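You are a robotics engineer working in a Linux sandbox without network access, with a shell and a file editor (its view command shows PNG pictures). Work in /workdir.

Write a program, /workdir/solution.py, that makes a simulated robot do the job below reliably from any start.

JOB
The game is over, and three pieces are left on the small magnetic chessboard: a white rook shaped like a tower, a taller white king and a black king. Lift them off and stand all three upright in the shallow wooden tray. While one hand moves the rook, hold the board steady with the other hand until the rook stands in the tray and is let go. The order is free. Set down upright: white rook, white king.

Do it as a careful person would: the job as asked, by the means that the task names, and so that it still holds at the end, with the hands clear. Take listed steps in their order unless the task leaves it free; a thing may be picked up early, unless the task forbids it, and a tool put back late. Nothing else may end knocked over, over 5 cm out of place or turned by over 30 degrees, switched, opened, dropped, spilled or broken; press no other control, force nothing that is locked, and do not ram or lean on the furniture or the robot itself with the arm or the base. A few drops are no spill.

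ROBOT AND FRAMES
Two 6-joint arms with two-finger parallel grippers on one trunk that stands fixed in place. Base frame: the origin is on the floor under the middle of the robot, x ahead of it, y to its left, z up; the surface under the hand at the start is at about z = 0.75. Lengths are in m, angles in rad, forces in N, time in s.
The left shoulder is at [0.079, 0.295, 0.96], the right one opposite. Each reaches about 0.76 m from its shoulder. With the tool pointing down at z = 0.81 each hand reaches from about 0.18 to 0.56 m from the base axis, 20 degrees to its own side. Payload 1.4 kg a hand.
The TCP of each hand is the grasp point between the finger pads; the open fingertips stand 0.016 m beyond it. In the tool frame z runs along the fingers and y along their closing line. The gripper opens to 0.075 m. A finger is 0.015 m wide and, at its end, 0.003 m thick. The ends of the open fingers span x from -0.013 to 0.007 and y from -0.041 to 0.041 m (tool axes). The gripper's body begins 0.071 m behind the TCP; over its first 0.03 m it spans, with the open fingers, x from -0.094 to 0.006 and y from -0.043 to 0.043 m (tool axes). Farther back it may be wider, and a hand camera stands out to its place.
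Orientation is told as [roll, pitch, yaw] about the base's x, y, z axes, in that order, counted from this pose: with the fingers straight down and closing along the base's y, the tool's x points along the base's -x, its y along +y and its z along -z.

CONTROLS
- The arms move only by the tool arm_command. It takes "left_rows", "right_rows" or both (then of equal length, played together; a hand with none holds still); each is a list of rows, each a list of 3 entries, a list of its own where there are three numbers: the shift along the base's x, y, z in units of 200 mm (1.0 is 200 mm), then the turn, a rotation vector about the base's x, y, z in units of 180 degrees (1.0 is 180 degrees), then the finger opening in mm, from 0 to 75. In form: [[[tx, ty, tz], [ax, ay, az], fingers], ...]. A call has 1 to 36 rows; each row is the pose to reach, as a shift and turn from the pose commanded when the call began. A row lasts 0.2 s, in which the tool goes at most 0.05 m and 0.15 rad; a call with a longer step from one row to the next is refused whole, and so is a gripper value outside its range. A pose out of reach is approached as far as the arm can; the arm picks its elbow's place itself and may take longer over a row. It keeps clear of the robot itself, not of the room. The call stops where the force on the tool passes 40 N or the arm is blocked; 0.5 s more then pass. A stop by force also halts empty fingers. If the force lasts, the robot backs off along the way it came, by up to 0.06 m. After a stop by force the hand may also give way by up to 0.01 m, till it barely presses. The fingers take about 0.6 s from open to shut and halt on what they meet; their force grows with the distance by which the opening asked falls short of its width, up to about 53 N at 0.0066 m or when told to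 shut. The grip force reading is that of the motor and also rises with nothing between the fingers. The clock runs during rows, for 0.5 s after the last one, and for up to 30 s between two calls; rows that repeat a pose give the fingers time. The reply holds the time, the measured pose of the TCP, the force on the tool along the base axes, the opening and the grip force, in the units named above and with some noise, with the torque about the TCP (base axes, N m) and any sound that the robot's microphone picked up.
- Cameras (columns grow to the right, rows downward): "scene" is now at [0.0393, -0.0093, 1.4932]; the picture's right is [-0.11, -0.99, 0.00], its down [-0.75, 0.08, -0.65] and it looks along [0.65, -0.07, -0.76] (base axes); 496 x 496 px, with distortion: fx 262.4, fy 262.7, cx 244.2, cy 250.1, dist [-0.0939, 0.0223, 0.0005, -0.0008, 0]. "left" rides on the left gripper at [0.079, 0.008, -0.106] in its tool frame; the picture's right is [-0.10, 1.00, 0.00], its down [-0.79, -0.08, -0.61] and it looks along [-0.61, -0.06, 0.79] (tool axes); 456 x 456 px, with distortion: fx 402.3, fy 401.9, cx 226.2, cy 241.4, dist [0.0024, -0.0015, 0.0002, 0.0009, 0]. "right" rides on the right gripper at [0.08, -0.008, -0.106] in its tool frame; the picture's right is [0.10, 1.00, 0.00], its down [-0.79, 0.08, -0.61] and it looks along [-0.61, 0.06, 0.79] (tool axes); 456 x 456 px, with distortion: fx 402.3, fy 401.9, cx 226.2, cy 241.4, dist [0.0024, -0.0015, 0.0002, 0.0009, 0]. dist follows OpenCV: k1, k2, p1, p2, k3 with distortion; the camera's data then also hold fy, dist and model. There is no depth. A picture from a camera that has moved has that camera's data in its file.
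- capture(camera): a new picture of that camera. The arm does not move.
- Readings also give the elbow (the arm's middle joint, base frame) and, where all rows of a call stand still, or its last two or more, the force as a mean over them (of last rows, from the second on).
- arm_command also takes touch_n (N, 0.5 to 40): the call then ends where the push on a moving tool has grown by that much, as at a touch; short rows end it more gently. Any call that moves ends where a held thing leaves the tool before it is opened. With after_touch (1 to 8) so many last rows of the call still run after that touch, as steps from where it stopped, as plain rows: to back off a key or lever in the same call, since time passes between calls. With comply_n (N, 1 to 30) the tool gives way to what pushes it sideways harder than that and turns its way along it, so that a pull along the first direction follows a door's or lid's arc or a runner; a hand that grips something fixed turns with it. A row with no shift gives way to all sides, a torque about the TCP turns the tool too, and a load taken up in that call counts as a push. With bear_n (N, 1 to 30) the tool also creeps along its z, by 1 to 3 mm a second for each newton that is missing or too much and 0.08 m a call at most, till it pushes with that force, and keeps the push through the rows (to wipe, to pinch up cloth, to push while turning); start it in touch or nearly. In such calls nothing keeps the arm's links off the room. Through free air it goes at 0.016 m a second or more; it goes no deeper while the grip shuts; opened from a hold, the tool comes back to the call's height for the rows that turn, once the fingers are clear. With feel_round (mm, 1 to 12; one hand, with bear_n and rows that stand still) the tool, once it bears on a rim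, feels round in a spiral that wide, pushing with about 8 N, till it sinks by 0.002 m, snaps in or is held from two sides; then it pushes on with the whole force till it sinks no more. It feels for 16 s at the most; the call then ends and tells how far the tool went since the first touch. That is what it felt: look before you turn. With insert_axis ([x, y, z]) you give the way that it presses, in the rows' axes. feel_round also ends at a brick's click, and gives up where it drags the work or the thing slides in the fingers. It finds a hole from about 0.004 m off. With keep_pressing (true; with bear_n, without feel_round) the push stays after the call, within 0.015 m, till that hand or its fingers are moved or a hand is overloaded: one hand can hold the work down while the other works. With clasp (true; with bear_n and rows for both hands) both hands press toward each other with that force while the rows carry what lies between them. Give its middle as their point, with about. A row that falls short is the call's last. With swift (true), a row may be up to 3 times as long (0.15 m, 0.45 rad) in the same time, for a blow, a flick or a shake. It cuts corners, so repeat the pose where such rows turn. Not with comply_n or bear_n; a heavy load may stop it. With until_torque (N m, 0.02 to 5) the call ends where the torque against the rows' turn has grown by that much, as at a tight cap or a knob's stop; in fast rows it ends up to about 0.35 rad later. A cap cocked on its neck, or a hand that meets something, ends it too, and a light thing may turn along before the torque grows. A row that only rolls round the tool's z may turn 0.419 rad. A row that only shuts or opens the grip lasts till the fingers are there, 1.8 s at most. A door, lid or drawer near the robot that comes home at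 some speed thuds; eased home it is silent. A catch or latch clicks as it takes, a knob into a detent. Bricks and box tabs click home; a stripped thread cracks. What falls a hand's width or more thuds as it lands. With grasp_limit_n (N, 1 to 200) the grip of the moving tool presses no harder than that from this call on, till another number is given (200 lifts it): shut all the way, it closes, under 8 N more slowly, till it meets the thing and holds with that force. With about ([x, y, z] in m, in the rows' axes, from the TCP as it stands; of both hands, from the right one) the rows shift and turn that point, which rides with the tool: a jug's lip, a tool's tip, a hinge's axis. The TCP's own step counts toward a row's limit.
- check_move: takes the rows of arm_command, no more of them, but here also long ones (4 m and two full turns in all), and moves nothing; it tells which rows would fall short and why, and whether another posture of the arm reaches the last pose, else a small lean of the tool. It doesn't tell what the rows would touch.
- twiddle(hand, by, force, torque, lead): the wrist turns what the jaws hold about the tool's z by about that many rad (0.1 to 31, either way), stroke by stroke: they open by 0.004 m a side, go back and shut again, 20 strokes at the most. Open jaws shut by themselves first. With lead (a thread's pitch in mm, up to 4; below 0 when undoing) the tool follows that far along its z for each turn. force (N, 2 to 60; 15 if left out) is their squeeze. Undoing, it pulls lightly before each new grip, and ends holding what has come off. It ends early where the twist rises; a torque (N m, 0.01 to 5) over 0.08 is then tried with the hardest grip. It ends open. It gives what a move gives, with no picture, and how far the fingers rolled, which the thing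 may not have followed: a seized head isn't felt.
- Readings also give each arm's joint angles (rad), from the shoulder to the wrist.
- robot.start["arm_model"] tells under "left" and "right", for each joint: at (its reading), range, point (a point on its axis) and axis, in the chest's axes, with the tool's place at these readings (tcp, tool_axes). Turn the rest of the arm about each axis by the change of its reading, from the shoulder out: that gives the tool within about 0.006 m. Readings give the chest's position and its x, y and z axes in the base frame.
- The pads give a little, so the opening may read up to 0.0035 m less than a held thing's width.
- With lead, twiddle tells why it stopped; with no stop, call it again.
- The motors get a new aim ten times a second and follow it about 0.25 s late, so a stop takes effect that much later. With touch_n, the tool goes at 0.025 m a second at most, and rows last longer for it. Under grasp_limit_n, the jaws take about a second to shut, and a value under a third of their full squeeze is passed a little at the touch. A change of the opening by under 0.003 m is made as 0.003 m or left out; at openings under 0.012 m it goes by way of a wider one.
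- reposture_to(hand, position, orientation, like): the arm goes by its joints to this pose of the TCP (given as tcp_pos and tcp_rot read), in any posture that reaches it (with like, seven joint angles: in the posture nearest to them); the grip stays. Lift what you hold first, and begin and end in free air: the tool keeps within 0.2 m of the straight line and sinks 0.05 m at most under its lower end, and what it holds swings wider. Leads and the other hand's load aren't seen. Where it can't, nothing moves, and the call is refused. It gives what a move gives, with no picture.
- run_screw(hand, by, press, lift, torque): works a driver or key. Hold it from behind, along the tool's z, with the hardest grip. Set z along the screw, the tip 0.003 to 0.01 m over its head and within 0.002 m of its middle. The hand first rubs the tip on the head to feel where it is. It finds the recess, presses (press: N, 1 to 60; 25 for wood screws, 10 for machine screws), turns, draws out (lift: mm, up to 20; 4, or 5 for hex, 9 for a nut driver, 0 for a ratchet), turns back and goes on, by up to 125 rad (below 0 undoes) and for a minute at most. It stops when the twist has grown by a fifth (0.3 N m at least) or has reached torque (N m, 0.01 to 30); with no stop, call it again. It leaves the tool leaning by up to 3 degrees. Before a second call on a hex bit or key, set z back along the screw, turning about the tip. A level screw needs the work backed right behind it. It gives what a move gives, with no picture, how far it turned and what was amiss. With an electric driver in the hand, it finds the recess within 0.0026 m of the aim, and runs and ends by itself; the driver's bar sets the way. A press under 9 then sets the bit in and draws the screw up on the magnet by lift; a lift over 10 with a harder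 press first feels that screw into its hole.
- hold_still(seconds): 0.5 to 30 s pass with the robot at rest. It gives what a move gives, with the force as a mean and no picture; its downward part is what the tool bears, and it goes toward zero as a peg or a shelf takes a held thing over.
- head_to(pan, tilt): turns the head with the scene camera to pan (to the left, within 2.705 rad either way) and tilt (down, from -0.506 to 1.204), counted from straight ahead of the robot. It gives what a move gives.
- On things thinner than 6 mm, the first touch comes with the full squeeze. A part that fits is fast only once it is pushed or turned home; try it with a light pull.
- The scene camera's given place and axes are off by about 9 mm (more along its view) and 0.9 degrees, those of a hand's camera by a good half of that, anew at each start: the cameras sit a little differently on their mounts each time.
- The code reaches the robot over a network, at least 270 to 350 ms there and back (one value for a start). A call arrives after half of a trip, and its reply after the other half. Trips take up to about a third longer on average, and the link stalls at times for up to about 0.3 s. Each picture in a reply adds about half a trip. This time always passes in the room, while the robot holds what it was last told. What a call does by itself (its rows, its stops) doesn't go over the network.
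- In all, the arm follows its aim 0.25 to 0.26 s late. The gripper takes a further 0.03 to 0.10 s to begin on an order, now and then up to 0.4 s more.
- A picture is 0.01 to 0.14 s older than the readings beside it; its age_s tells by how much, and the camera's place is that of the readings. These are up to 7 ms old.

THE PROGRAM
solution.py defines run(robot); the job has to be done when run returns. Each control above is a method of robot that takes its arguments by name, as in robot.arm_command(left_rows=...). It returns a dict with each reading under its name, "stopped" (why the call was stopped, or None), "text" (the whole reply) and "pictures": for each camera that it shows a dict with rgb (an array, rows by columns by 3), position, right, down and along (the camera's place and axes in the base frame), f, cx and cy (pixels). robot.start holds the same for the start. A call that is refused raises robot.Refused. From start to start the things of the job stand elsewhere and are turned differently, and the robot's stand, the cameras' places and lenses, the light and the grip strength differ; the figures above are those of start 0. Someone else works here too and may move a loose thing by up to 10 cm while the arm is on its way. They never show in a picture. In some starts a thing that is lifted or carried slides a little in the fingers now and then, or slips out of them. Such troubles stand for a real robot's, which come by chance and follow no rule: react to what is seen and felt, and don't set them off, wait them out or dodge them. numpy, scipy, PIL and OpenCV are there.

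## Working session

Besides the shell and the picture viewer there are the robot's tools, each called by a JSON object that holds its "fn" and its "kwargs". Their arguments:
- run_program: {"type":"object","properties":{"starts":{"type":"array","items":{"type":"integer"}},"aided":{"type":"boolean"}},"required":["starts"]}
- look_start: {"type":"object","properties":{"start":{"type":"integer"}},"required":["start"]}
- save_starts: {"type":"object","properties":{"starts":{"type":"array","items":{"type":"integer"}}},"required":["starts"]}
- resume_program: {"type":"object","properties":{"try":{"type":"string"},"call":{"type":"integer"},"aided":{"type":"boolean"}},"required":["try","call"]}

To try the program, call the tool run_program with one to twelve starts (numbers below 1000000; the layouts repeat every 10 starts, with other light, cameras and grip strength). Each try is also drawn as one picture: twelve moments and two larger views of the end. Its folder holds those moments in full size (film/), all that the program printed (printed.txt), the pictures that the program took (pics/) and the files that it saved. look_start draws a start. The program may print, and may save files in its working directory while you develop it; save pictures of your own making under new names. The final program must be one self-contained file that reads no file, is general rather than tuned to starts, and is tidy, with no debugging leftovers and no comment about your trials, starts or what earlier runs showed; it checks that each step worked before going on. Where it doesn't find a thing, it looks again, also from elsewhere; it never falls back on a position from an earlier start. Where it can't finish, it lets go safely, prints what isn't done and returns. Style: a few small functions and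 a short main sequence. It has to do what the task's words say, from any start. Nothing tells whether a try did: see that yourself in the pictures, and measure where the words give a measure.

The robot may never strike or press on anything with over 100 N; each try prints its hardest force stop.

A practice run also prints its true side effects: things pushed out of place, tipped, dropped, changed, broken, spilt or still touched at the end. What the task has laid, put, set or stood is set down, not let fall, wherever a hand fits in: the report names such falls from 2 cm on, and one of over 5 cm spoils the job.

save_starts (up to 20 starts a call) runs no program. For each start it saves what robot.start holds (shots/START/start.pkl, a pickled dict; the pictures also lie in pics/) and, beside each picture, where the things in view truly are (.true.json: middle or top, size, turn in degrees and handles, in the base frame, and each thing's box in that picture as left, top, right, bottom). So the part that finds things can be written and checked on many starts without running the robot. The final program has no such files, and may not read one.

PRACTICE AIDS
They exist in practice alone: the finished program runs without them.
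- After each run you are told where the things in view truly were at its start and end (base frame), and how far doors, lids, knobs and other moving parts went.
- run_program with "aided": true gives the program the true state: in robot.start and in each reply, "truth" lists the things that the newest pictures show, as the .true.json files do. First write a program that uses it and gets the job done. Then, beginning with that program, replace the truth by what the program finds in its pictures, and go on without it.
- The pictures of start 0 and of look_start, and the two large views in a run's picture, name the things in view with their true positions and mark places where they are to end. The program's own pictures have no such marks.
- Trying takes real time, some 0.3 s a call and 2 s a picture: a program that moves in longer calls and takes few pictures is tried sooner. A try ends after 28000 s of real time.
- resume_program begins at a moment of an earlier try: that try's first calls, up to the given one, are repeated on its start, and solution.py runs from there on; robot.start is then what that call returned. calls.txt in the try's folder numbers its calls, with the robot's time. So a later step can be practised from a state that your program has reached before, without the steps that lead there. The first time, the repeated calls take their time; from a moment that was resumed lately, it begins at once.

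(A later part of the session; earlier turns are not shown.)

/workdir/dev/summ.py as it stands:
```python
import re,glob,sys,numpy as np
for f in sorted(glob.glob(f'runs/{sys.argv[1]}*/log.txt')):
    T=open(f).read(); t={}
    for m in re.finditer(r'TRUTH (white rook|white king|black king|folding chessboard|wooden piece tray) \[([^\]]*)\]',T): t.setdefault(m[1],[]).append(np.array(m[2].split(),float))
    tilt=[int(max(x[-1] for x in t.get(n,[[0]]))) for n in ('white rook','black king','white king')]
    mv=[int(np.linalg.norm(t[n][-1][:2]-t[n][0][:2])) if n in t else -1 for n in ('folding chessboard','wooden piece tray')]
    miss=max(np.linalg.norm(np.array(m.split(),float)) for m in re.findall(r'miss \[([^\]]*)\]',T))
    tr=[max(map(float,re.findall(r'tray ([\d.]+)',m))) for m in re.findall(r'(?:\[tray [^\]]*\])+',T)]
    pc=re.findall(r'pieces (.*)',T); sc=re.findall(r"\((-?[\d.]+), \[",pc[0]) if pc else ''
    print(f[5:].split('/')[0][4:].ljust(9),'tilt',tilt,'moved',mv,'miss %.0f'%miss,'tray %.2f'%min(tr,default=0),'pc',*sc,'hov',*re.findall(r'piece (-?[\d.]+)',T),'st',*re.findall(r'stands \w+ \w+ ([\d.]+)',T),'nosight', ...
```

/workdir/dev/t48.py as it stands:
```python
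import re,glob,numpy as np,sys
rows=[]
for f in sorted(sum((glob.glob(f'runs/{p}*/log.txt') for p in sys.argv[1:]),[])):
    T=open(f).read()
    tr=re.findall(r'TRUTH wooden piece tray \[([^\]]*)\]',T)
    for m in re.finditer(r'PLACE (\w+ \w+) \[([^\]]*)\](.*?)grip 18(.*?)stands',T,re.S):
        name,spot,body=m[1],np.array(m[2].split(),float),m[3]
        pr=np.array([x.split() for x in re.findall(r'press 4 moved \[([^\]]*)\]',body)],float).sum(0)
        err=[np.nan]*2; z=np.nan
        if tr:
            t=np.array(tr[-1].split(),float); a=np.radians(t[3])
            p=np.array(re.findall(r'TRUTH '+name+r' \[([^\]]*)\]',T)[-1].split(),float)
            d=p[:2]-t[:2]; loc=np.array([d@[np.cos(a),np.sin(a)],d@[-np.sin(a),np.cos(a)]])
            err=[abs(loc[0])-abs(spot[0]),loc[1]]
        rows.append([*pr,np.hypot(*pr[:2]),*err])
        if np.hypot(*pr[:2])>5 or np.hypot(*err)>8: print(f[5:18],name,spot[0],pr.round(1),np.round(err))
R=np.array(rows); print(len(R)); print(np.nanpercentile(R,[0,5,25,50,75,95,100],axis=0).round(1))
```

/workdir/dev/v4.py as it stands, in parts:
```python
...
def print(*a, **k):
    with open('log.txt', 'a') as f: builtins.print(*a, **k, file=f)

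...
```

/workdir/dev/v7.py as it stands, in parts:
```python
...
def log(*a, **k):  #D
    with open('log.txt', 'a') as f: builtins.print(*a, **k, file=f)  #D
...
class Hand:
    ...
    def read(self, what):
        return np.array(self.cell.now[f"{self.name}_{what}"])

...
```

{"fn": "run_program", "kwargs": {"starts": [101,111,103,113,107,104,102,108], "aided": true}}

```text
start 101: the program ran to its end; ended at 333 s after 138 calls; force stops 0; side effects: piece tray was pushed out of place; picture: runs/024_start101/film.png
truly, at the start (base frame, m): white rook middle [0.646, 0.096, 0.77], turned -98.0 degrees; folding chessboard middle [0.666, 0.15, 0.755], turned -90.0 degrees; piece tray top [0.478, -0.063, 0.754], turned -158.0 degrees; black king middle [0.692, 0.096, 0.773], turned -90.0 degrees; white king middle [0.692, 0.127, 0.773], turned -90.0 degrees; wooden piece tray middle [0.478, -0.063, 0.757], turned -158.0 degrees; clock lever middle [0.608, -0.27, 0.8], turned to 3.5 degrees (shut -4.0, open 4.0); chess clock middle [0.595, -0.27, 0.773], turned -90.0 degrees; white jack plug middle [0.665, -0.214, 0.754], turned 9.0 degrees; white serial lead middle [0.687, -0.128, 0.755]; far chessboard half middle [0.735, 0.15, 0.758], turned to -0.0 degrees (shut 180.0, open 0.0)
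truly, at the end (base frame, m): white rook middle [0.553, 0.023, 0.763], turned -99.0 degrees; folding chessboard middle [0.67, 0.15, 0.755], turned -92.0 degrees; piece tray top [0.525, 0.008, 0.754], turned -152.0 degrees; black king middle [0.525, 0.009, 0.766], turned -101.0 degrees; white king middle [0.499, -0.004, 0.766], turned -110.0 degrees; clock reset key middle [0.565, -0.3, 0.767], slid to -0.0 (shut 0.0, open 0.002); clock plus one minute key middle [0.565, -0.276, 0.767], slid to -0.0 (shut 0.0, open 0.002); clock start and pause key middle [0.565, -0.252, 0.767], slid to -0.0 (shut 0.0, open 0.002); clock lever middle [0.608, -0.27, 0.8], turned to 3.5 degrees (shut -4.0, open 4.0); chess clock middle [0.595, -0.27, 0.773], turned -90.0 degrees; kitchen scale tare button middle [0.569, -0.525, 0.769], slid to -0.0 (shut 0.0, open 0.002); wooden piece tray middle [0.525, 0.008, 0.757], turned -152.0 degrees; kitchen scale middle [0.655, -0.47, 0.759], turned -90.0 degrees
truly, parts that move: clock lever turns from -4 (shut) to 4 (open) degrees: 3.5 at the start, 3.5 to 3.5 on the way, 3.5 at the end; far chessboard half turns from 180 (shut) to 0 (open) degrees: -0 at the start, -0 to -0 on the way, -0 at the end; clock reset key slides from 0 (shut) to 2 (open) mm: -0 at the start, -0 to -0 on the way, -0 at the end; clock plus one minute key slides from 0 (shut) to 2 (open) mm: -0 at the start, -0 to -0 on the way, -0 at the end; clock start and pause key slides from 0 (shut) to 2 (open) mm: -0 at the start, -0 to -0 on the way, -0 at the end; carton lid turns from 0 (shut) to 150 (open) degrees: -0 at the start, -0 to -0 on the way, -0 at the end; kitchen scale tare button slides from 0 (shut) to 2 (open) mm: -0 at the start, -0 to -0 on the way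, -0 at the end
All three pieces stand in the tray.

start 111: the program ran to its end; ended at 345 s after 139 calls; force stops 0; side effects: piece tray was pushed out of place; picture: runs/024_start111/film.png
truly, at the start (base frame, m): white rook middle [0.646, 0.096, 0.77], turned -98.0 degrees; folding chessboard middle [0.666, 0.15, 0.755], turned -90.0 degrees; piece tray top [0.478, -0.063, 0.754], turned -158.0 degrees; black king middle [0.692, 0.096, 0.773], turned -90.0 degrees; white king middle [0.692, 0.127, 0.773], turned -90.0 degrees; wooden piece tray middle [0.478, -0.063, 0.757], turned -158.0 degrees; clock lever middle [0.608, -0.27, 0.8], turned to 3.5 degrees (shut -4.0, open 4.0); chess clock middle [0.595, -0.27, 0.773], turned -90.0 degrees; white jack plug middle [0.665, -0.214, 0.754], turned 9.0 degrees; white serial lead middle [0.687, -0.128, 0.755]
truly, at the end (base frame, m): white rook middle [0.548, 0.164, 0.763], turned -87.0 degrees; folding chessboard middle [0.669, 0.149, 0.755], turned -90.0 degrees; piece tray top [0.525, 0.141, 0.754], turned -137.0 degrees; black king middle [0.528, 0.142, 0.766], turned -90.0 degrees; white king middle [0.503, 0.124, 0.766], turned -96.0 degrees; clock reset key middle [0.565, -0.3, 0.767], slid to -0.0 (shut 0.0, open 0.002); clock plus one minute key middle [0.565, -0.276, 0.767], slid to -0.0 (shut 0.0, open 0.002); wooden piece tray middle [0.525, 0.141, 0.757], turned -137.0 degrees; clock lever middle [0.608, -0.27, 0.8], turned to 3.5 degrees (shut -4.0, open 4.0); chess clock middle [0.595, -0.27, 0.773], turned -90.0 degrees; kitchen scale tare button middle [0.569, -0.525, 0.769], slid to -0.0 (shut 0.0, open 0.002); white jack plug middle [0.665, -0.214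, 0.754], turned 9.0 degrees; kitchen scale middle [0.655, -0.47, 0.759], turned -90.0 degrees
truly, parts that move: clock lever turns from -4 (shut) to 4 (open) degrees: 3.5 at the start, 3.5 to 3.5 on the way, 3.5 at the end; far chessboard half turns from 180 (shut) to 0 (open) degrees: -0 at the start, -0 to -0 on the way, -0 at the end; clock reset key slides from 0 (shut) to 2 (open) mm: -0 at the start, -0 to -0 on the way, -0 at the end; clock plus one minute key slides from 0 (shut) to 2 (open) mm: -0 at the start, -0 to -0 on the way, -0 at the end; clock start and pause key slides from 0 (shut) to 2 (open) mm: -0 at the start, -0 to -0 on the way, -0 at the end; carton lid turns from 0 (shut) to 150 (open) degrees: -0 at the start, -0 to -0 on the way, -0 at the end; kitchen scale tare button slides from 0 (shut) to 2 (open) mm: -0 at the start, -0 to -0 on the way, -0 at the end
All three pieces stand in the tray.

start 103: the program ran to its end; ended at 322 s after 134 calls; force stops 0; side effects: piece tray was pushed out of place; picture: runs/024_start103/film.png
truly, at the start (base frame, m): white rook middle [0.646, -0.004, 0.77], turned -98.0 degrees; folding chessboard middle [0.666, 0.05, 0.755], turned -90.0 degrees; piece tray top [0.513, 0.01, 0.754], turned -131.0 degrees; black king middle [0.692, -0.004, 0.773], turned -90.0 degrees; white king middle [0.692, 0.027, 0.773], turned -90.0 degrees; wooden piece tray middle [0.513, 0.01, 0.757], turned -131.0 degrees; clock start and pause key middle [0.565, -0.352, 0.767], slid to -0.0 (shut 0.0, open 0.002); clock plus one minute key middle [0.565, -0.376, 0.767], slid to -0.0 (shut 0.0, open 0.002); clock lever middle [0.608, -0.37, 0.8], turned to 3.5 degrees (shut -4.0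, open 4.0); chess clock middle [0.595, -0.37, 0.773], turned -90.0 degrees; white serial lead middle [0.687, -0.228, 0.755]; beige serial lead middle [0.758, -0.184, 0.754]
truly, at the end (base frame, m): white rook middle [0.578, -0.028, 0.763], turned -95.0 degrees; folding chessboard middle [0.672, 0.049, 0.755], turned -89.0 degrees; piece tray top [0.561, -0.051, 0.754], turned -122.0 degrees; black king middle [0.563, -0.051, 0.766], turned -88.0 degrees; white king middle [0.544, -0.073, 0.766], turned -106.0 degrees; clock start and pause key middle [0.565, -0.352, 0.767], slid to -0.0 (shut 0.0, open 0.002); clock plus one minute key middle [0.565, -0.376, 0.767], slid to -0.0 (shut 0.0, open 0.002); clock reset key middle [0.565, -0.4, 0.767], slid to -0.0 (shut 0.0, open 0.002); clock lever middle [0.608, -0.37, 0.8], turned to 3.5 degrees (shut -4.0, open 4.0); chess clock middle [0.595, -0.37, 0.773], turned -90.0 degrees; wooden piece tray middle [0.561, -0.051, 0.757], turned -122.0 degrees; white jack plug middle [0.665, -0.314, 0.754], turned 9.0 degrees; white serial lead middle [0.687, -0.228, 0.755]
truly, parts that move: clock start and pause key slides from 0 (shut) to 2 (open) mm: -0 at the start, -0 to -0 on the way, -0 at the end; clock plus one minute key slides from 0 (shut) to 2 (open) mm: -0 at the start, -0 to -0 on the way, -0 at the end; clock lever turns from -4 (shut) to 4 (open) degrees: 3.5 at the start, 3.5 to 3.5 on the way, 3.5 at the end; far chessboard half turns from 180 (shut) to 0 (open) degrees: -0 at the start, -0 to -0 on the way, -0 at the end; carton lid turns from 0 (shut) to 150 (open) degrees: -0 at the start, -0 to -0 on the way, -0 at the end; clock reset key slides from 0 (shut) to 2 (open) mm: -0 at the start,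 -0 to -0 on the way, -0 at the end
All three pieces stand in the tray.

start 113: the program ran to its end; ended at 345 s after 152 calls; force stops 0; side effects: piece tray was pushed out of place; picture: runs/024_start113/film.png
truly, at the start (base frame, m): white rook middle [0.646, -0.004, 0.77], turned -98.0 degrees; folding chessboard middle [0.666, 0.05, 0.755], turned -90.0 degrees; piece tray top [0.513, 0.01, 0.754], turned -131.0 degrees; black king middle [0.692, -0.004, 0.773], turned -90.0 degrees; white king middle [0.692, 0.027, 0.773], turned -90.0 degrees; wooden piece tray middle [0.513, 0.01, 0.757], turned -131.0 degrees; clock start and pause key middle [0.565, -0.352, 0.767], slid to -0.0 (shut 0.0, open 0.002); far chessboard half middle [0.735, 0.05, 0.758], turned to -0.0 degrees (shut 180.0, open 0.0); chess clock middle [0.595, -0.37, 0.773], turned -90.0 degrees
truly, at the end (base frame, m): white rook middle [0.54, -0.046, 0.763], turned -99.0 degrees; folding chessboard middle [0.671, 0.048, 0.755], turned -91.0 degrees; piece tray top [0.534, -0.064, 0.754], turned -116.0 degrees; black king middle [0.532, -0.067, 0.766], turned -70.0 degrees; white king middle [0.522, -0.092, 0.766], turned -85.0 degrees; clock start and pause key middle [0.565, -0.352, 0.767], slid to -0.0 (shut 0.0, open 0.002); clock plus one minute key middle [0.565, -0.376, 0.767], slid to -0.0 (shut 0.0, open 0.002); clock reset key middle [0.565, -0.4, 0.767], slid to -0.0 (shut 0.0, open 0.002); clock lever middle [0.608, -0.37, 0.8], turned to 3.5 degrees (shut -4.0, open 4.0); chess clock middle [0.595, -0.37, 0.773], turned -90.0 degrees; wooden piece tray middle [0.534, -0.064, 0.757], turned -116.0 degrees; white serial lead middle [0.687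, -0.228, 0.755]
truly, parts that move: clock start and pause key slides from 0 (shut) to 2 (open) mm: -0 at the start, -0 to -0 on the way, -0 at the end; far chessboard half turns from 180 (shut) to 0 (open) degrees: -0 at the start, -0 to -0 on the way, -0 at the end; clock lever turns from -4 (shut) to 4 (open) degrees: 3.5 at the start, 3.5 to 3.5 on the way, 3.5 at the end; clock plus one minute key slides from 0 (shut) to 2 (open) mm: -0 at the start, -0 to -0 on the way, -0 at the end; tester ping key slides from 0 (shut) to 2 (open) mm: -0 at the start, -0 to -0 on the way, -0 at the end; carton lid turns from 0 (shut) to 150 (open) degrees: -0 at the start, -0 to -0 on the way, -0 at the end; clock reset key slides from 0 (shut) to 2 (open) mm: -0 at the start, -0 to -0 on the way, -0 at the end
All three pieces stand in the tray.

start 107: the program ran to its end; ended at 327 s after 146 calls; force stops 0; side effects: piece tray was pushed out of place; picture: runs/024_start107/film.png
truly, at the start (base frame, m): white rook middle [0.496, 0.096, 0.77], turned -98.0 degrees; folding chessboard middle [0.516, 0.15, 0.755], turned -90.0 degrees; piece tray top [0.326, -0.02, 0.754], turned -95.0 degrees; black king middle [0.542, 0.096, 0.773], turned -90.0 degrees; white king middle [0.542, 0.127, 0.773], turned -90.0 degrees; wooden piece tray middle [0.326, -0.02, 0.757], turned -95.0 degrees; clock start and pause key middle [0.415, -0.252, 0.767], slid to -0.0 (shut 0.0, open 0.002); clock lever middle [0.458, -0.27, 0.8], turned to 3.5 degrees (shut -4.0, open 4.0); clock plus one minute key middle [0.415, -0.276, 0.767], slid to -0.0 (shut 0.0, open 0.002); far chessboard half middle [0.585, 0.15, 0.758], turned to -0.0 degrees (shut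 180.0, open 0.0); chess clock middle [0.445, -0.27, 0.773], turned -90.0 degrees; white serial lead middle [0.537, -0.128, 0.755]; carton lid middle [0.599, 0.474, 0.833], turned to -0.0 degrees (shut 0.0, open 150.0); grey serial plug middle [0.606, -0.048, 0.766], turned -47.0 degrees; beige serial lead middle [0.608, -0.084, 0.754]; white carton middle [0.599, 0.48, 0.791], turned -90.0 degrees
truly, at the end (base frame, m): white rook middle [0.369, 0.125, 0.763], turned -86.0 degrees; folding chessboard middle [0.518, 0.148, 0.755], turned -90.0 degrees; piece tray top [0.373, 0.154, 0.754], turned -92.0 degrees; black king middle [0.371, 0.153, 0.766], turned -89.0 degrees; white king middle [0.37, 0.185, 0.766], turned -91.0 degrees; clock lever middle [0.458, -0.27, 0.8], turned to 3.5 degrees (shut -4.0, open 4.0); clock reset key middle [0.415, -0.3, 0.767], slid to -0.0 (shut 0.0, open 0.002); clock plus one minute key middle [0.415, -0.276, 0.767], slid to -0.0 (shut 0.0, open 0.002); clock start and pause key middle [0.415, -0.252, 0.767], slid to -0.0 (shut 0.0, open 0.002); chess clock middle [0.445, -0.27, 0.773], turned -90.0 degrees; wooden piece tray middle [0.373, 0.154, 0.757], turned -92.0 degrees; white jack plug middle [0.515, -0.214, 0.754], turned 9.0 degrees; kitchen scale tare button middle [0.419, -0.525, 0.769], slid to -0.0 (shut 0.0, open 0.002); kitchen scale middle [0.505, -0.47, 0.759], turned -90.0 degrees; tester clear key middle [0.597, -0.276, 0.777], slid to -0.0 (shut 0.0, open 0.002); white serial lead middle [0.537, -0.128, 0.755]
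truly, parts that move: clock start and pause key slides from 0 (shut) to 2 (open) mm: -0 at the start, -0 to -0 on the way, -0 at the end; clock lever turns from -4 (shut) to 4 (open) degrees: 3.5 at the start, 3.5 to 3.5 on the way, 3.5 at the end; clock plus one minute key slides from 0 (shut) to 2 (open) mm: -0 at the start, -0 to -0 on the way, -0 at the end; far chessboard half turns from 180 (shut) to 0 (open) degrees: -0 at the start, -0 to -0 on the way, -0 at the end; carton lid turns from 0 (shut) to 150 (open) degrees: -0 at the start, -0 to -0 on the way, -0 at the end; kitchen scale tare button slides from 0 (shut) to 2 (open) mm: -0 at the start, -0 to -0 on the way, -0 at the end; clock reset key slides from 0 (shut) to 2 (open) mm: -0 at the start, -0 to -0 on the way, -0 at the end; tester clear key slides from 0 (shut) to 2 (open) mm: -0 at the start, -0 to -0 on the way, -0 at the end
All three pieces stand in the tray.

start 104: the program ran to its end; ended at 346 s after 145 calls; force stops 0; side effects: none; picture: runs/024_start104/film.png
truly, at the start (base frame, m): white rook middle [0.496, -0.004, 0.77], turned -98.0 degrees; folding chessboard middle [0.516, 0.05, 0.755], turned -90.0 degrees; piece tray top [0.423, -0.241, 0.754], turned -13.0 degrees; white king middle [0.542, 0.027, 0.773], turned -90.0 degrees; wooden piece tray middle [0.423, -0.241, 0.757], turned -13.0 degrees; far chessboard half middle [0.585, 0.05, 0.758], turned to -0.0 degrees (shut 180.0, open 0.0); clock start and pause key middle [0.415, -0.352, 0.767], slid to -0.0 (shut 0.0, open 0.002); clock lever middle [0.458, -0.37, 0.8], turned to 3.5 degrees (shut -4.0, open 4.0); clock plus one minute key middle [0.415, -0.376, 0.767], slid to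 -0.0 (shut 0.0, open 0.002); chess clock middle [0.445, -0.37, 0.773], turned -90.0 degrees; carton lid middle [0.599, 0.374, 0.833], turned to -0.0 degrees (shut 0.0, open 150.0); clock reset key middle [0.415, -0.4, 0.767], slid to -0.0 (shut 0.0, open 0.002); white serial lead middle [0.537, -0.228, 0.755]; white carton middle [0.599, 0.38, 0.791], turned -90.0 degrees; thin wire offcut middle [0.64, -0.036, 0.75]; beige serial lead middle [0.608, -0.184, 0.754]
truly, at the end (base frame, m): white rook middle [0.424, -0.247, 0.763], turned -123.0 degrees; folding chessboard middle [0.518, 0.05, 0.755], turned -91.0 degrees; piece tray top [0.4, -0.237, 0.754], turned -18.0 degrees; black king middle [0.399, -0.238, 0.766], turned -107.0 degrees; white king middle [0.377, -0.227, 0.766], turned -106.0 degrees; clock start and pause key middle [0.415, -0.352, 0.767], slid to -0.0 (shut 0.0, open 0.002); clock lever middle [0.458, -0.37, 0.8], turned to 3.5 degrees (shut -4.0, open 4.0); clock plus one minute key middle [0.415, -0.376, 0.767], slid to -0.0 (shut 0.0, open 0.002); wooden piece tray middle [0.4, -0.237, 0.757], turned -18.0 degrees; clock reset key middle [0.415, -0.4, 0.767], slid to -0.0 (shut 0.0, open 0.002); chess clock middle [0.445, -0.37, 0.773], turned -90.0 degrees; white jack plug middle [0.515, -0.314, 0.754], turned 9.0 degrees; white serial lead middle [0.537, -0.228, 0.755]; carton lid middle [0.599, 0.374, 0.833], turned to -0.0 degrees (shut 0.0, open 150.0); tester ping key middle [0.597, -0.334, 0.777], slid to -0.0 (shut 0.0, open 0.002); tester clear key middle [0.597, -0.376, 0.777], slid to -0.0 (shut 0.0, open 0.002)
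truly, parts that move: far chessboard half turns from 180 (shut) to 0 (open) degrees: -0 at the start, -0 to -0 on the way, -0 at the end; clock start and pause key slides from 0 (shut) to 2 (open) mm: -0 at the start, -0 to -0 on the way, -0 at the end; clock lever turns from -4 (shut) to 4 (open) degrees: 3.5 at the start, 3.5 to 3.5 on the way, 3.5 at the end; clock plus one minute key slides from 0 (shut) to 2 (open) mm: -0 at the start, -0 to -0 on the way, -0 at the end; carton lid turns from 0 (shut) to 150 (open) degrees: -0 at the start, -0 to -0 on the way, -0 at the end; clock reset key slides from 0 (shut) to 2 (open) mm: -0 at the start, -0 to -0 on the way, -0 at the end; tester ping key slides from 0 (shut) to 2 (open) mm: -0 at the start, -0 to -0 on the way, -0 at the end; tester clear key slides from 0 (shut) to 2 (open) mm: -0 at the start, -0 to -0 on the way, -0 at the end
All three pieces stand in the tray.

start 102: the program ran to its end; ended at 330 s after 142 calls; force stops 0; side effects: piece tray was pushed out of place; picture: runs/024_start102/film.png
truly, at the start (base frame, m): white rook middle [0.596, -0.004, 0.77], turned -98.0 degrees; folding chessboard middle [0.616, 0.05, 0.755], turned -90.0 degrees; piece tray top [0.49, 0.021, 0.754], turned -36.0 degrees; black king middle [0.642, -0.004, 0.773], turned -90.0 degrees; white king middle [0.642, 0.027, 0.773], turned -90.0 degrees; wooden piece tray middle [0.49, 0.021, 0.757], turned -36.0 degrees; clock start and pause key middle [0.515, -0.352, 0.767], slid to -0.0 (shut 0.0, open 0.002); clock lever middle [0.558, -0.37, 0.8], turned to 3.5 degrees (shut -4.0, open 4.0); chess clock middle [0.545, -0.37, 0.773], turned -90.0 degrees; white serial lead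 middle [0.637, -0.228, 0.755]; beige serial lead middle [0.708, -0.184, 0.754]; grey serial plug middle [0.706, -0.148, 0.766], turned -47.0 degrees; far chessboard half middle [0.685, 0.05, 0.758], turned to -0.0 degrees (shut 180.0, open 0.0); yellow gender changer middle [0.737, -0.12, 0.766], turned -47.0 degrees; serial link tester middle [0.712, -0.349, 0.763], turned -90.0 degrees; thin wire offcut middle [0.74, -0.036, 0.75]
truly, at the end (base frame, m): white rook middle [0.532, -0.169, 0.763], turned -108.0 degrees; folding chessboard middle [0.619, 0.049, 0.755], turned -90.0 degrees; piece tray top [0.515, -0.161, 0.754], turned -24.0 degrees; black king middle [0.505, -0.161, 0.766], turned -100.0 degrees; white king middle [0.488, -0.146, 0.766], turned -110.0 degrees; clock start and pause key middle [0.515, -0.352, 0.767], slid to -0.0 (shut 0.0, open 0.002); clock plus one minute key middle [0.515, -0.376, 0.767], slid to -0.0 (shut 0.0, open 0.002); clock reset key middle [0.515, -0.4, 0.767], slid to -0.0 (shut 0.0, open 0.002); clock lever middle [0.558, -0.37, 0.8], turned to 3.5 degrees (shut -4.0, open 4.0); chess clock middle [0.545, -0.37, 0.773], turned -90.0 degrees; wooden piece tray middle [0.515, -0.161, 0.757], turned -24.0 degrees; white jack plug middle [0.615, -0.314, 0.754], turned 9.0 degrees; white serial lead middle [0.637, -0.228, 0.755]; carton lid middle [0.699, 0.374, 0.833], turned to -0.0 degrees (shut 0.0, open 150.0); mug middle [0.56, 0.61, 0.797], turned 110.0 degrees; kitchen scale tare button middle [0.519, -0.625, 0.769], slid to -0.0 (shut 0.0, open 0.002)
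truly, parts that move: clock start and pause key slides from 0 (shut) to 2 (open) mm: -0 at the start, -0 to -0 on the way, -0 at the end; clock lever turns from -4 (shut) to 4 (open) degrees: 3.5 at the start, 3.5 to 3.5 on the way, 3.5 at the end; far chessboard half turns from 180 (shut) to 0 (open) degrees: -0 at the start, -0 to -0 on the way, -0 at the end; carton lid turns from 0 (shut) to 150 (open) degrees: -0 at the start, -0 to -0 on the way, -0 at the end; clock plus one minute key slides from 0 (shut) to 2 (open) mm: -0 at the start, -0 to -0 on the way, -0 at the end; clock reset key slides from 0 (shut) to 2 (open) mm: -0 at the start, -0 to -0 on the way, -0 at the end; tester ping key slides from 0 (shut) to 2 (open) mm: -0 at the start, -0 to -0 on the way, -0 at the end; tester clear key slides from 0 (shut) to 2 (open) mm: -0 at the start, -0 to -0 on the way, -0 at the end
All three pieces stand in the tray.

start 108: the program ran to its end; ended at 333 s after 143 calls; force stops 0; side effects: piece tray was pushed out of place; picture: runs/024_start108/film.png
truly, at the start (base frame, m): white rook middle [0.496, 0.046, 0.77], turned -98.0 degrees; folding chessboard middle [0.516, 0.1, 0.755], turned -90.0 degrees; piece tray top [0.343, -0.052, 0.754], turned -71.0 degrees; black king middle [0.542, 0.046, 0.773], turned -90.0 degrees; wooden piece tray middle [0.343, -0.052, 0.757], turned -71.0 degrees; far chessboard half middle [0.585, 0.1, 0.758], turned to -0.0 degrees (shut 180.0, open 0.0); clock start and pause key middle [0.415, -0.302, 0.767], slid to -0.0 (shut 0.0, open 0.002); clock lever middle [0.458, -0.32, 0.8], turned to 3.5 degrees (shut -4.0, open 4.0); clock plus one minute key middle [0.415, -0.326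, 0.767], slid to -0.0 (shut 0.0, open 0.002); chess clock middle [0.445, -0.32, 0.773], turned -90.0 degrees; carton lid middle [0.599, 0.424, 0.833], turned to -0.0 degrees (shut 0.0, open 150.0); white serial lead middle [0.537, -0.178, 0.755]; white carton middle [0.599, 0.43, 0.791], turned -90.0 degrees; thin wire offcut middle [0.64, 0.014, 0.75]; beige serial lead middle [0.608, -0.134, 0.754]; grey serial plug middle [0.606, -0.098, 0.766], turned -47.0 degrees
truly, at the end (base frame, m): white rook middle [0.285, 0.116, 0.763], turned -77.0 degrees; folding chessboard middle [0.518, 0.099, 0.755], turned -91.0 degrees; piece tray top [0.296, 0.09, 0.754], turned -61.0 degrees; black king middle [0.3, 0.098, 0.766], turned -85.0 degrees; white king middle [0.293, 0.082, 0.766], turned -114.0 degrees; clock lever middle [0.458, -0.32, 0.8], turned to 3.5 degrees (shut -4.0, open 4.0); clock start and pause key middle [0.415, -0.302, 0.767], slid to -0.0 (shut 0.0, open 0.002); clock plus one minute key middle [0.415, -0.326, 0.767], slid to -0.0 (shut 0.0, open 0.002); clock reset key middle [0.415, -0.35, 0.767], slid to -0.0 (shut 0.0, open 0.002); chess clock middle [0.445, -0.32, 0.773], turned -90.0 degrees; white jack plug middle [0.515, -0.264, 0.754], turned 9.0 degrees; wooden piece tray middle [0.296, 0.09, 0.757], turned -61.0 degrees; white serial lead middle [0.537, -0.178, 0.755]; carton lid middle [0.599, 0.424, 0.833], turned to -0.0 degrees (shut 0.0, open 150.0); tester ping key middle [0.597, -0.284, 0.777], slid to -0.0 (shut 0.0, open 0.002); kitchen scale tare button middle [0.419, -0.575, 0.769], slid to -0.0 (shut 0.0, open 0.002)
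truly, parts that move: far chessboard half turns from 180 (shut) to 0 (open) degrees: -0 at the start, -0 to -0 on the way, -0 at the end; clock start and pause key slides from 0 (shut) to 2 (open) mm: -0 at the start, -0 to -0 on the way, -0 at the end; clock lever turns from -4 (shut) to 4 (open) degrees: 3.5 at the start, 3.5 to 3.5 on the way, 3.5 at the end; clock plus one minute key slides from 0 (shut) to 2 (open) mm: -0 at the start, -0 to -0 on the way, -0 at the end; carton lid turns from 0 (shut) to 150 (open) degrees: -0 at the start, -0 to -0 on the way, -0 at the end; clock reset key slides from 0 (shut) to 2 (open) mm: -0 at the start, -0 to -0 on the way, -0 at the end; tester ping key slides from 0 (shut) to 2 (open) mm: -0 at the start, -0 to -0 on the way, -0 at the end; tester clear key slides from 0 (shut) to 2 (open) mm: -0 at the start, -0 to -0 on the way, -0 at the end
The white king is not seen standing in the tray.
Not seen standing in the tray: white king
```

```bash
cd /workdir && cp dev/v7.py solution.py; python dev/summ.py 024; python dev/t48.py 024; awk '/PLACE black king/,0' runs/024_start108/log.txt | grep -v "gap\|check\|fit 0" | cut -c1-150
```

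```text
start101  tilt [4, 1, 0] moved [4, 2] miss 6 tray 0.79 pc 0.97 0.24 0.92 hov 0.45 0.42 0.48 st 0.94 1.0 0.83 0.67 1.0 0.8 nosight 0 npress 5
start102  tilt [1, 1, 0] moved [2, 0] miss 5 tray 0.64 pc 1.1 0.26 0.55 hov 1.07 0.25 1.11 st 0.96 1.0 0.79 0.94 0.76 0.74 nosight 0 npress 5
start103  tilt [1, 3, 1] moved [6, 0] miss 5 tray 0.73 pc 0.86 0.31 0.94 hov 0.5 0.31 1.02 st 0.83 0.93 0.84 0.66 1.0 0.79 nosight 0 npress 5
start104  tilt [1, 1, 1] moved [2, 0] miss 22 tray 0.67 pc 0.94 0.25 0.44 hov 0.92 0.07 0.99 st 0.66 1.0 0.67 0.84 1.0 0.8 nosight 0 npress 4
start107  tilt [1, 1, 1] moved [2, 0] miss 5 tray 0.79 pc 1.09 0.24 0.45 hov 1.05 0.32 1.1 st 0.96 1.0 0.88 0.85 1.0 0.83 nosight 0 npress 5
start108  tilt [1, 2, 2] moved [2, 0] miss 7 tray 0.70 pc 0.95 0.13 1.0 hov 0.92 -0.01 1.12 st 0.86 0.99 0.34 0.33 0.88 0.84 0.28 0.02 nosight 0 npress 5
start111  tilt [3, 1, 1] moved [2, 0] miss 6 tray 0.66 pc 0.94 0.25 1.09 hov 1.01 0.42 1.08 st 0.95 0.97 0.76 0.62 1.0 0.75 nosight 0 npress 4
start113  tilt [1, 3, 2] moved [4, 0] miss 9 tray 0.72 pc 0.92 0.28 1.05 hov 1.08 0.28 0.91 st 0.96 0.98 0.82 0.82 1.0 0.91 nosight 0 npress 6
024_start102/ white rook 28.0 [-0.6 -0.1 -0.7] [-8.  0.]
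024_start108/ black king -0.0 [-1.5 -1.2 -1.7] [5. 9.]
024_start108/ white king 28.0 [-6.5  6.5 -5.5] [-23.  -5.]
024_start113/ white rook 28.0 [-1.6 -1.5 -5.2] [-9. -2.]
24
[[ -6.5  -1.6  -5.5   0.2 -22.8  -5.1]
 [ -1.8  -1.5  -4.9   0.2  -9.1  -4.9]
 [ -1.2  -0.4  -2.3   0.6  -0.9  -2.6]
 [ -0.6  -0.1  -1.3   0.9   0.6  -0.5]
 [ -0.2   0.3  -0.7   1.3   2.8   1.3]
 [  0.    1.4  -0.5   2.4   5.4   4.6]
 [  0.2   6.5  -0.5   9.2   6.1   8.7]]
PLACE black king [-0. -0.  0.]
  t=211.6 right move [-286.1   23.5    3.5] miss [-1.8 -1.2 -2. ] F [0.5, -0.5, -0.3] op 0.0036
   TRUTH black king [269.  66. 801. -83.   2.]
[tray 0.81 1][tray 0.81 1]   sight right tray dz -1.0 [ 0. -0.] moved [-0.1 -0.6] -2.0 crept 0.8
  t=216.4 right move [26.9 26.1 -1. ] miss [ 0.3 -0.2 -1.4] F [-0.3, -1.6, -0.3] op 0.0036
   TRUTH black king [294.  93. 801. -84.   2.]
[tray 0.70 1][tray 0.70 1]   sight right tray dz -1.0 [0. 0.] moved [ 0.1 -0.3] 0.0 crept 1.2
  t=221.0 right move [  0.4  -0.6 -22.4] miss [0.6 0.2 0.9] F [-0.2, -2.2, -1.2] op 0.0036
  t=223.9 right move [  0.7   0.1 -13.1] miss [-0.2  1.2 -1.7] F [-0.9, -0.8, 0.0] op 0.0036
   TRUTH black king [295.  91. 767. -84.   2.]
  press 4 moved [-1.5 -1.2 -1.7] None
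  press 0 moved [0.8 0.6 1.2] [-0.07, 1.15, -1.19]
  right grip 18 0.0175 0.0 [ 0.2 -0.1  0. ]
  t=234.2 right move [ 0.  0. 35.] miss [-0.  -3.5 -2.7] F [-2.1, -3.9, -0.5] op 0.0175
   TRUTH black king [295.  90. 766. -84.   0.]
[tray 0.74 1][tray 0.74 1]   sight right tray dz 0.0 [0. 0.] moved [0.9 0.5] 0.0 crept 1.9
   stands black king 0.99 [ 0.6 -2.4  0. ]
  t=241.5 right move [  31.1 -409.2  149.4] miss [-1.8 -1.2 -2.7] F [2.5, -0.1, 1.9] op 0.0175
PICK white king left 30.0
  t=246.2 left move [ 192.  -215.9 -131.6] miss [-1.2  1.6 -0.7] F [1.9, -1.0, 0.0] op 0.0211
  t=249.8 left move [ 37.1 -16.7 -17.5] miss [-0.   0.8 -0.1] F [-0.9, 0.6, 0.3] op 0.0211
   piece 1.12 [ 0.2 -0.6  0. ]
  t=253.3 left move [  0.8   1.5 -29.4] miss [0.9 0.8 0.6] F [-1.2, 0.7, -1.5] op 0.0211
  left grip 0 0.0036 15.9 [ 0.1  0.3 -0.3]
  t=259.5 left move [ 0.  0. 30.] miss [ 0.3 -0.   2.1] F [2.8, -2.1, -0.3] op 0.0036
   TRUTH white king [543.  76. 800. -91.   0.]
PLACE white king [28. -0. -0.]
  t=267.4 left move [-273.7   42.8   -0.9] miss [ 1.9 -2.6 -0.3] F [-1.3, -0.2, -0.6] op 0.0036
   TRUTH white king [ 267.  120.  801. -110.    0.]
[tray 0.72 5][tray 0.72 5]   sight left tray dz -1.0 [0. 0.] moved [-4.6  1.5] -0.0 crept 0.6
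  t=273.1 left move [ 38.8 -53.9   0.7] miss [ 0.  -0.9  2.2] F [0.7, 0.2, -1.9] op 0.0036
   TRUTH white king [ 308.   70.  798. -110.    0.]
[tray 0.71 8][tray 0.68 2]   sight left tray dz -5.0 [0. 0.] moved [-5.6  1.1] 0.0 crept 0.9
  t=277.1 left move [-5.6  0.3  7.2] miss [ 0.8 -0.9 -1.1] F [-2.3, 2.9, 0.7] op 0.0036
   TRUTH white king [ 302.   70.  807. -110.    0.]
[tray 0.73 6][tray 0.73 7]   sight left tray dz -3.0 [0. 0.] moved [-4.1  3. ] 1.0 crept 0.7
  t=281.8 left move [ -2.9   2.2 -20.1] miss [-0.5 -0.5  2.1] F [3.4, -3.8, -2.7] op 0.0036
  t=284.5 left move [ -0.5  -0.4 -11.9] miss [ 0.5 -0.6  0.2] F [-0.5, 0.4, -2.6] op 0.0036
   TRUTH white king [ 298.   73.  773. -109.    0.]
  press 4 moved [-5.2  5.7 -4.5] [-0.95, 0.48, 2.5]
  press 4 moved [-1.3  0.8 -1. ] [-0.39, 0.88, 2.51]
   TRUTH black king [295.  91. 766. -84.   2.]
   TRUTH white king [ 292.   80.  768. -109.    2.]
  press 0 moved [ 0.3 -0.4  0.4] [-1.16, 1.5, -0.13]
   TRUTH black king [294.  92. 766. -84.   0.]
  left grip 18 0.0175 0.0 [-0.6  0.8 -0.2]
  t=297.2 left move [ 0.  0. 35.] miss [-1.6  1.9 -3. ] F [0.0, 0.4, -0.2] op 0.0175
   TRUTH black king [300.  98. 766. -85.   0.]
   TRUTH white king [ 293.   82.  766. -114.    0.]
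[tray 0.69 6][tray 0.74 5]   sight left tray dz -2.0 [0. 0.] moved [-3.2  2.7] 1.0 crept 0.7
   stands white king 0.34 [17.2 -0.6 -0. ]
  t=302.0 left move [-34.   34.7  26.1] miss [-0.8  0.3 -1.6] F [-3.7, 3.3, 0.5] op 0.0175
[tray 0.74 13][tray 0.73 13]   sight left tray dz 7.0 [0. 0.] moved [ 9.1 -5.9] -1.0 crept 0.7
   stands white king 0.33 [16.6 -2.4 -0. ]
  t=308.9 left move [ 61.1 199.  125.9] miss [0.7 2.1 1.3] F [-1.6, -0.7, -1.7] op 0.0175
  t=313.8 left move [ -52.3 -202.7 -133.2] miss [ 0.6 -2.2  2.1] F [4.0, -1.7, -1.8] op 0.0175
[tray 0.77 3][tray 0.77 2]   sight left tray dz 2.0 [0. 0.] moved [ 1.6 -1.6] -0.0 crept 1.1
   stands white rook 0.88 [-26.8   5.4  -0. ]
   stands black king 0.84 [-4.2  8.4  0. ]
   stands white king 0.28 [16.  -2.4 -0. ]
  t=320.7 left move [ 52.6 202.8 134.9] miss [ 0.3  1.8 -0.2] F [-1.4, 0.2, -1.5] op 0.0175
  t=326.2 right move [ -53.3  378.4 -133. ] miss [-2.6 -1.2 -0.9] F [2.2, 2.5, -0.1] op 0.0175
[tray 0.84 4][tray 0.84 4]   sight right tray dz 2.0 [0. 0.] moved [ 0.5 -3.1] 1.0 crept 0.9
   stands white king 0.02 [17.8 -9.  -0. ]
  t=333.1 right move [  49.  -380.1  127.5] miss [-0.2 -1.6 -0.2] F [-2.0, -0.2, -0.1] op 0.0175
```

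```bash
cd /workdir && cat > dev/t50.py <<'EOF'
import re,glob,numpy as np,sys
rows=[]
for f in sorted(sum((glob.glob(f'runs/{p}*/log.txt') for p in sys.argv[1:]),[])):
    T=open(f).read(); low=-2 if int(f[5:8])>=23 else 0
    for m in re.finditer(r'PICK (\w+ \w+) (\w+) ([\d.]+)((?:(?!PICK).)*?)PLACE(.*?)press 4',T,re.S):
        name,hand,tilt,pk,body=m[1],m[2],float(m[3]),m[4],m[5]
        dz=[float(x) for x in re.findall(r'tray dz (-?[\d.]+)',body)]
        z=re.findall(r'TRUTH '+name+r' \[([^\]]*)\]',body)
        if not z or not dz: continue
        z=float(z[-1].split()[2])-(763 if 'rook' in name else 765.8)
        miss=float(re.findall(r'miss \[([^\]]*)\]',body)[-1].split()[2])
        after=z+miss-low
        rows.append((after+sum(dz),after+sum(dz[1:]),after,len(dz),tilt,hand=='left',int(f.split('start')[1].split('/')[0])%10,dz[0],sum(dz[1:])))
        if abs(after)>3.5 or abs(after+sum(dz))>4.5: print(f[5:17],name,hand,tilt,dz,'before %.1f after %.1f z %.1f'%(after+sum(dz),after,z))
R=np.array(rows); print(len(R)); print(np.percentile(R[:,:3],[0,5,25,50,75,95,100],axis=0).round(1), R[:,:3].std(0))
for w in (0,.3,.5,.7,1): print(w,(R[:,0]*(1-w)+R[:,2]*w).std().round(2),(R[:,0]*(1-w)+R[:,2]*w).max().round(2))
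EOF
python dev/t50.py 015 017 022 024
```

```text
017_start41/ white rook right 56.0 [2.0, -2.0] before 3.6 after 3.6 z 3.0
017_start45/ black king right 30.0 [1.0, 0.0] before -2.6 after -3.6 z 0.2
017_start47/ black king left 30.0 [-2.0, -1.0] before -5.7 after -2.7 z 0.2
017_start48/ white king left 30.0 [-4.0, 0.0, -1.0] before -7.7 after -2.7 z 0.2
022_start127 white rook right 31.0 [1.0, -3.0, -1.0] before 1.7 after 4.7 z 4.0
022_start130 black king left 34.0 [-5.0, -1.0] before -1.8 after 4.2 z 3.2
022_start130 white king left 30.0 [-3.0, -2.0] before -0.8 after 4.2 z 4.2
024_start102 black king right 49.0 [0.0, -0.0] before 3.5 after 3.5 z 0.2
024_start108 white king left 30.0 [-1.0, -5.0, -3.0] before 0.4 after 9.4 z 7.2
024_start113 white rook right 47.0 [1.0, -3.0, -1.0] before 1.5 after 4.5 z 4.0
114
[[-7.7 -3.7 -3.6]
 [-2.5 -2.1 -2.1]
 [-0.3 -0.6  0.1]
 [ 1.   0.4  0.9]
 [ 1.7  1.6  1.7]
 [ 3.1  2.9  3.5]
 [ 4.   5.1  9.4]] [1.88303996 1.60510041 1.71734583]
0 1.88 4.0
0.3 1.57 3.7
0.5 1.47 4.9
0.7 1.49 6.7
1 1.72 9.4
```

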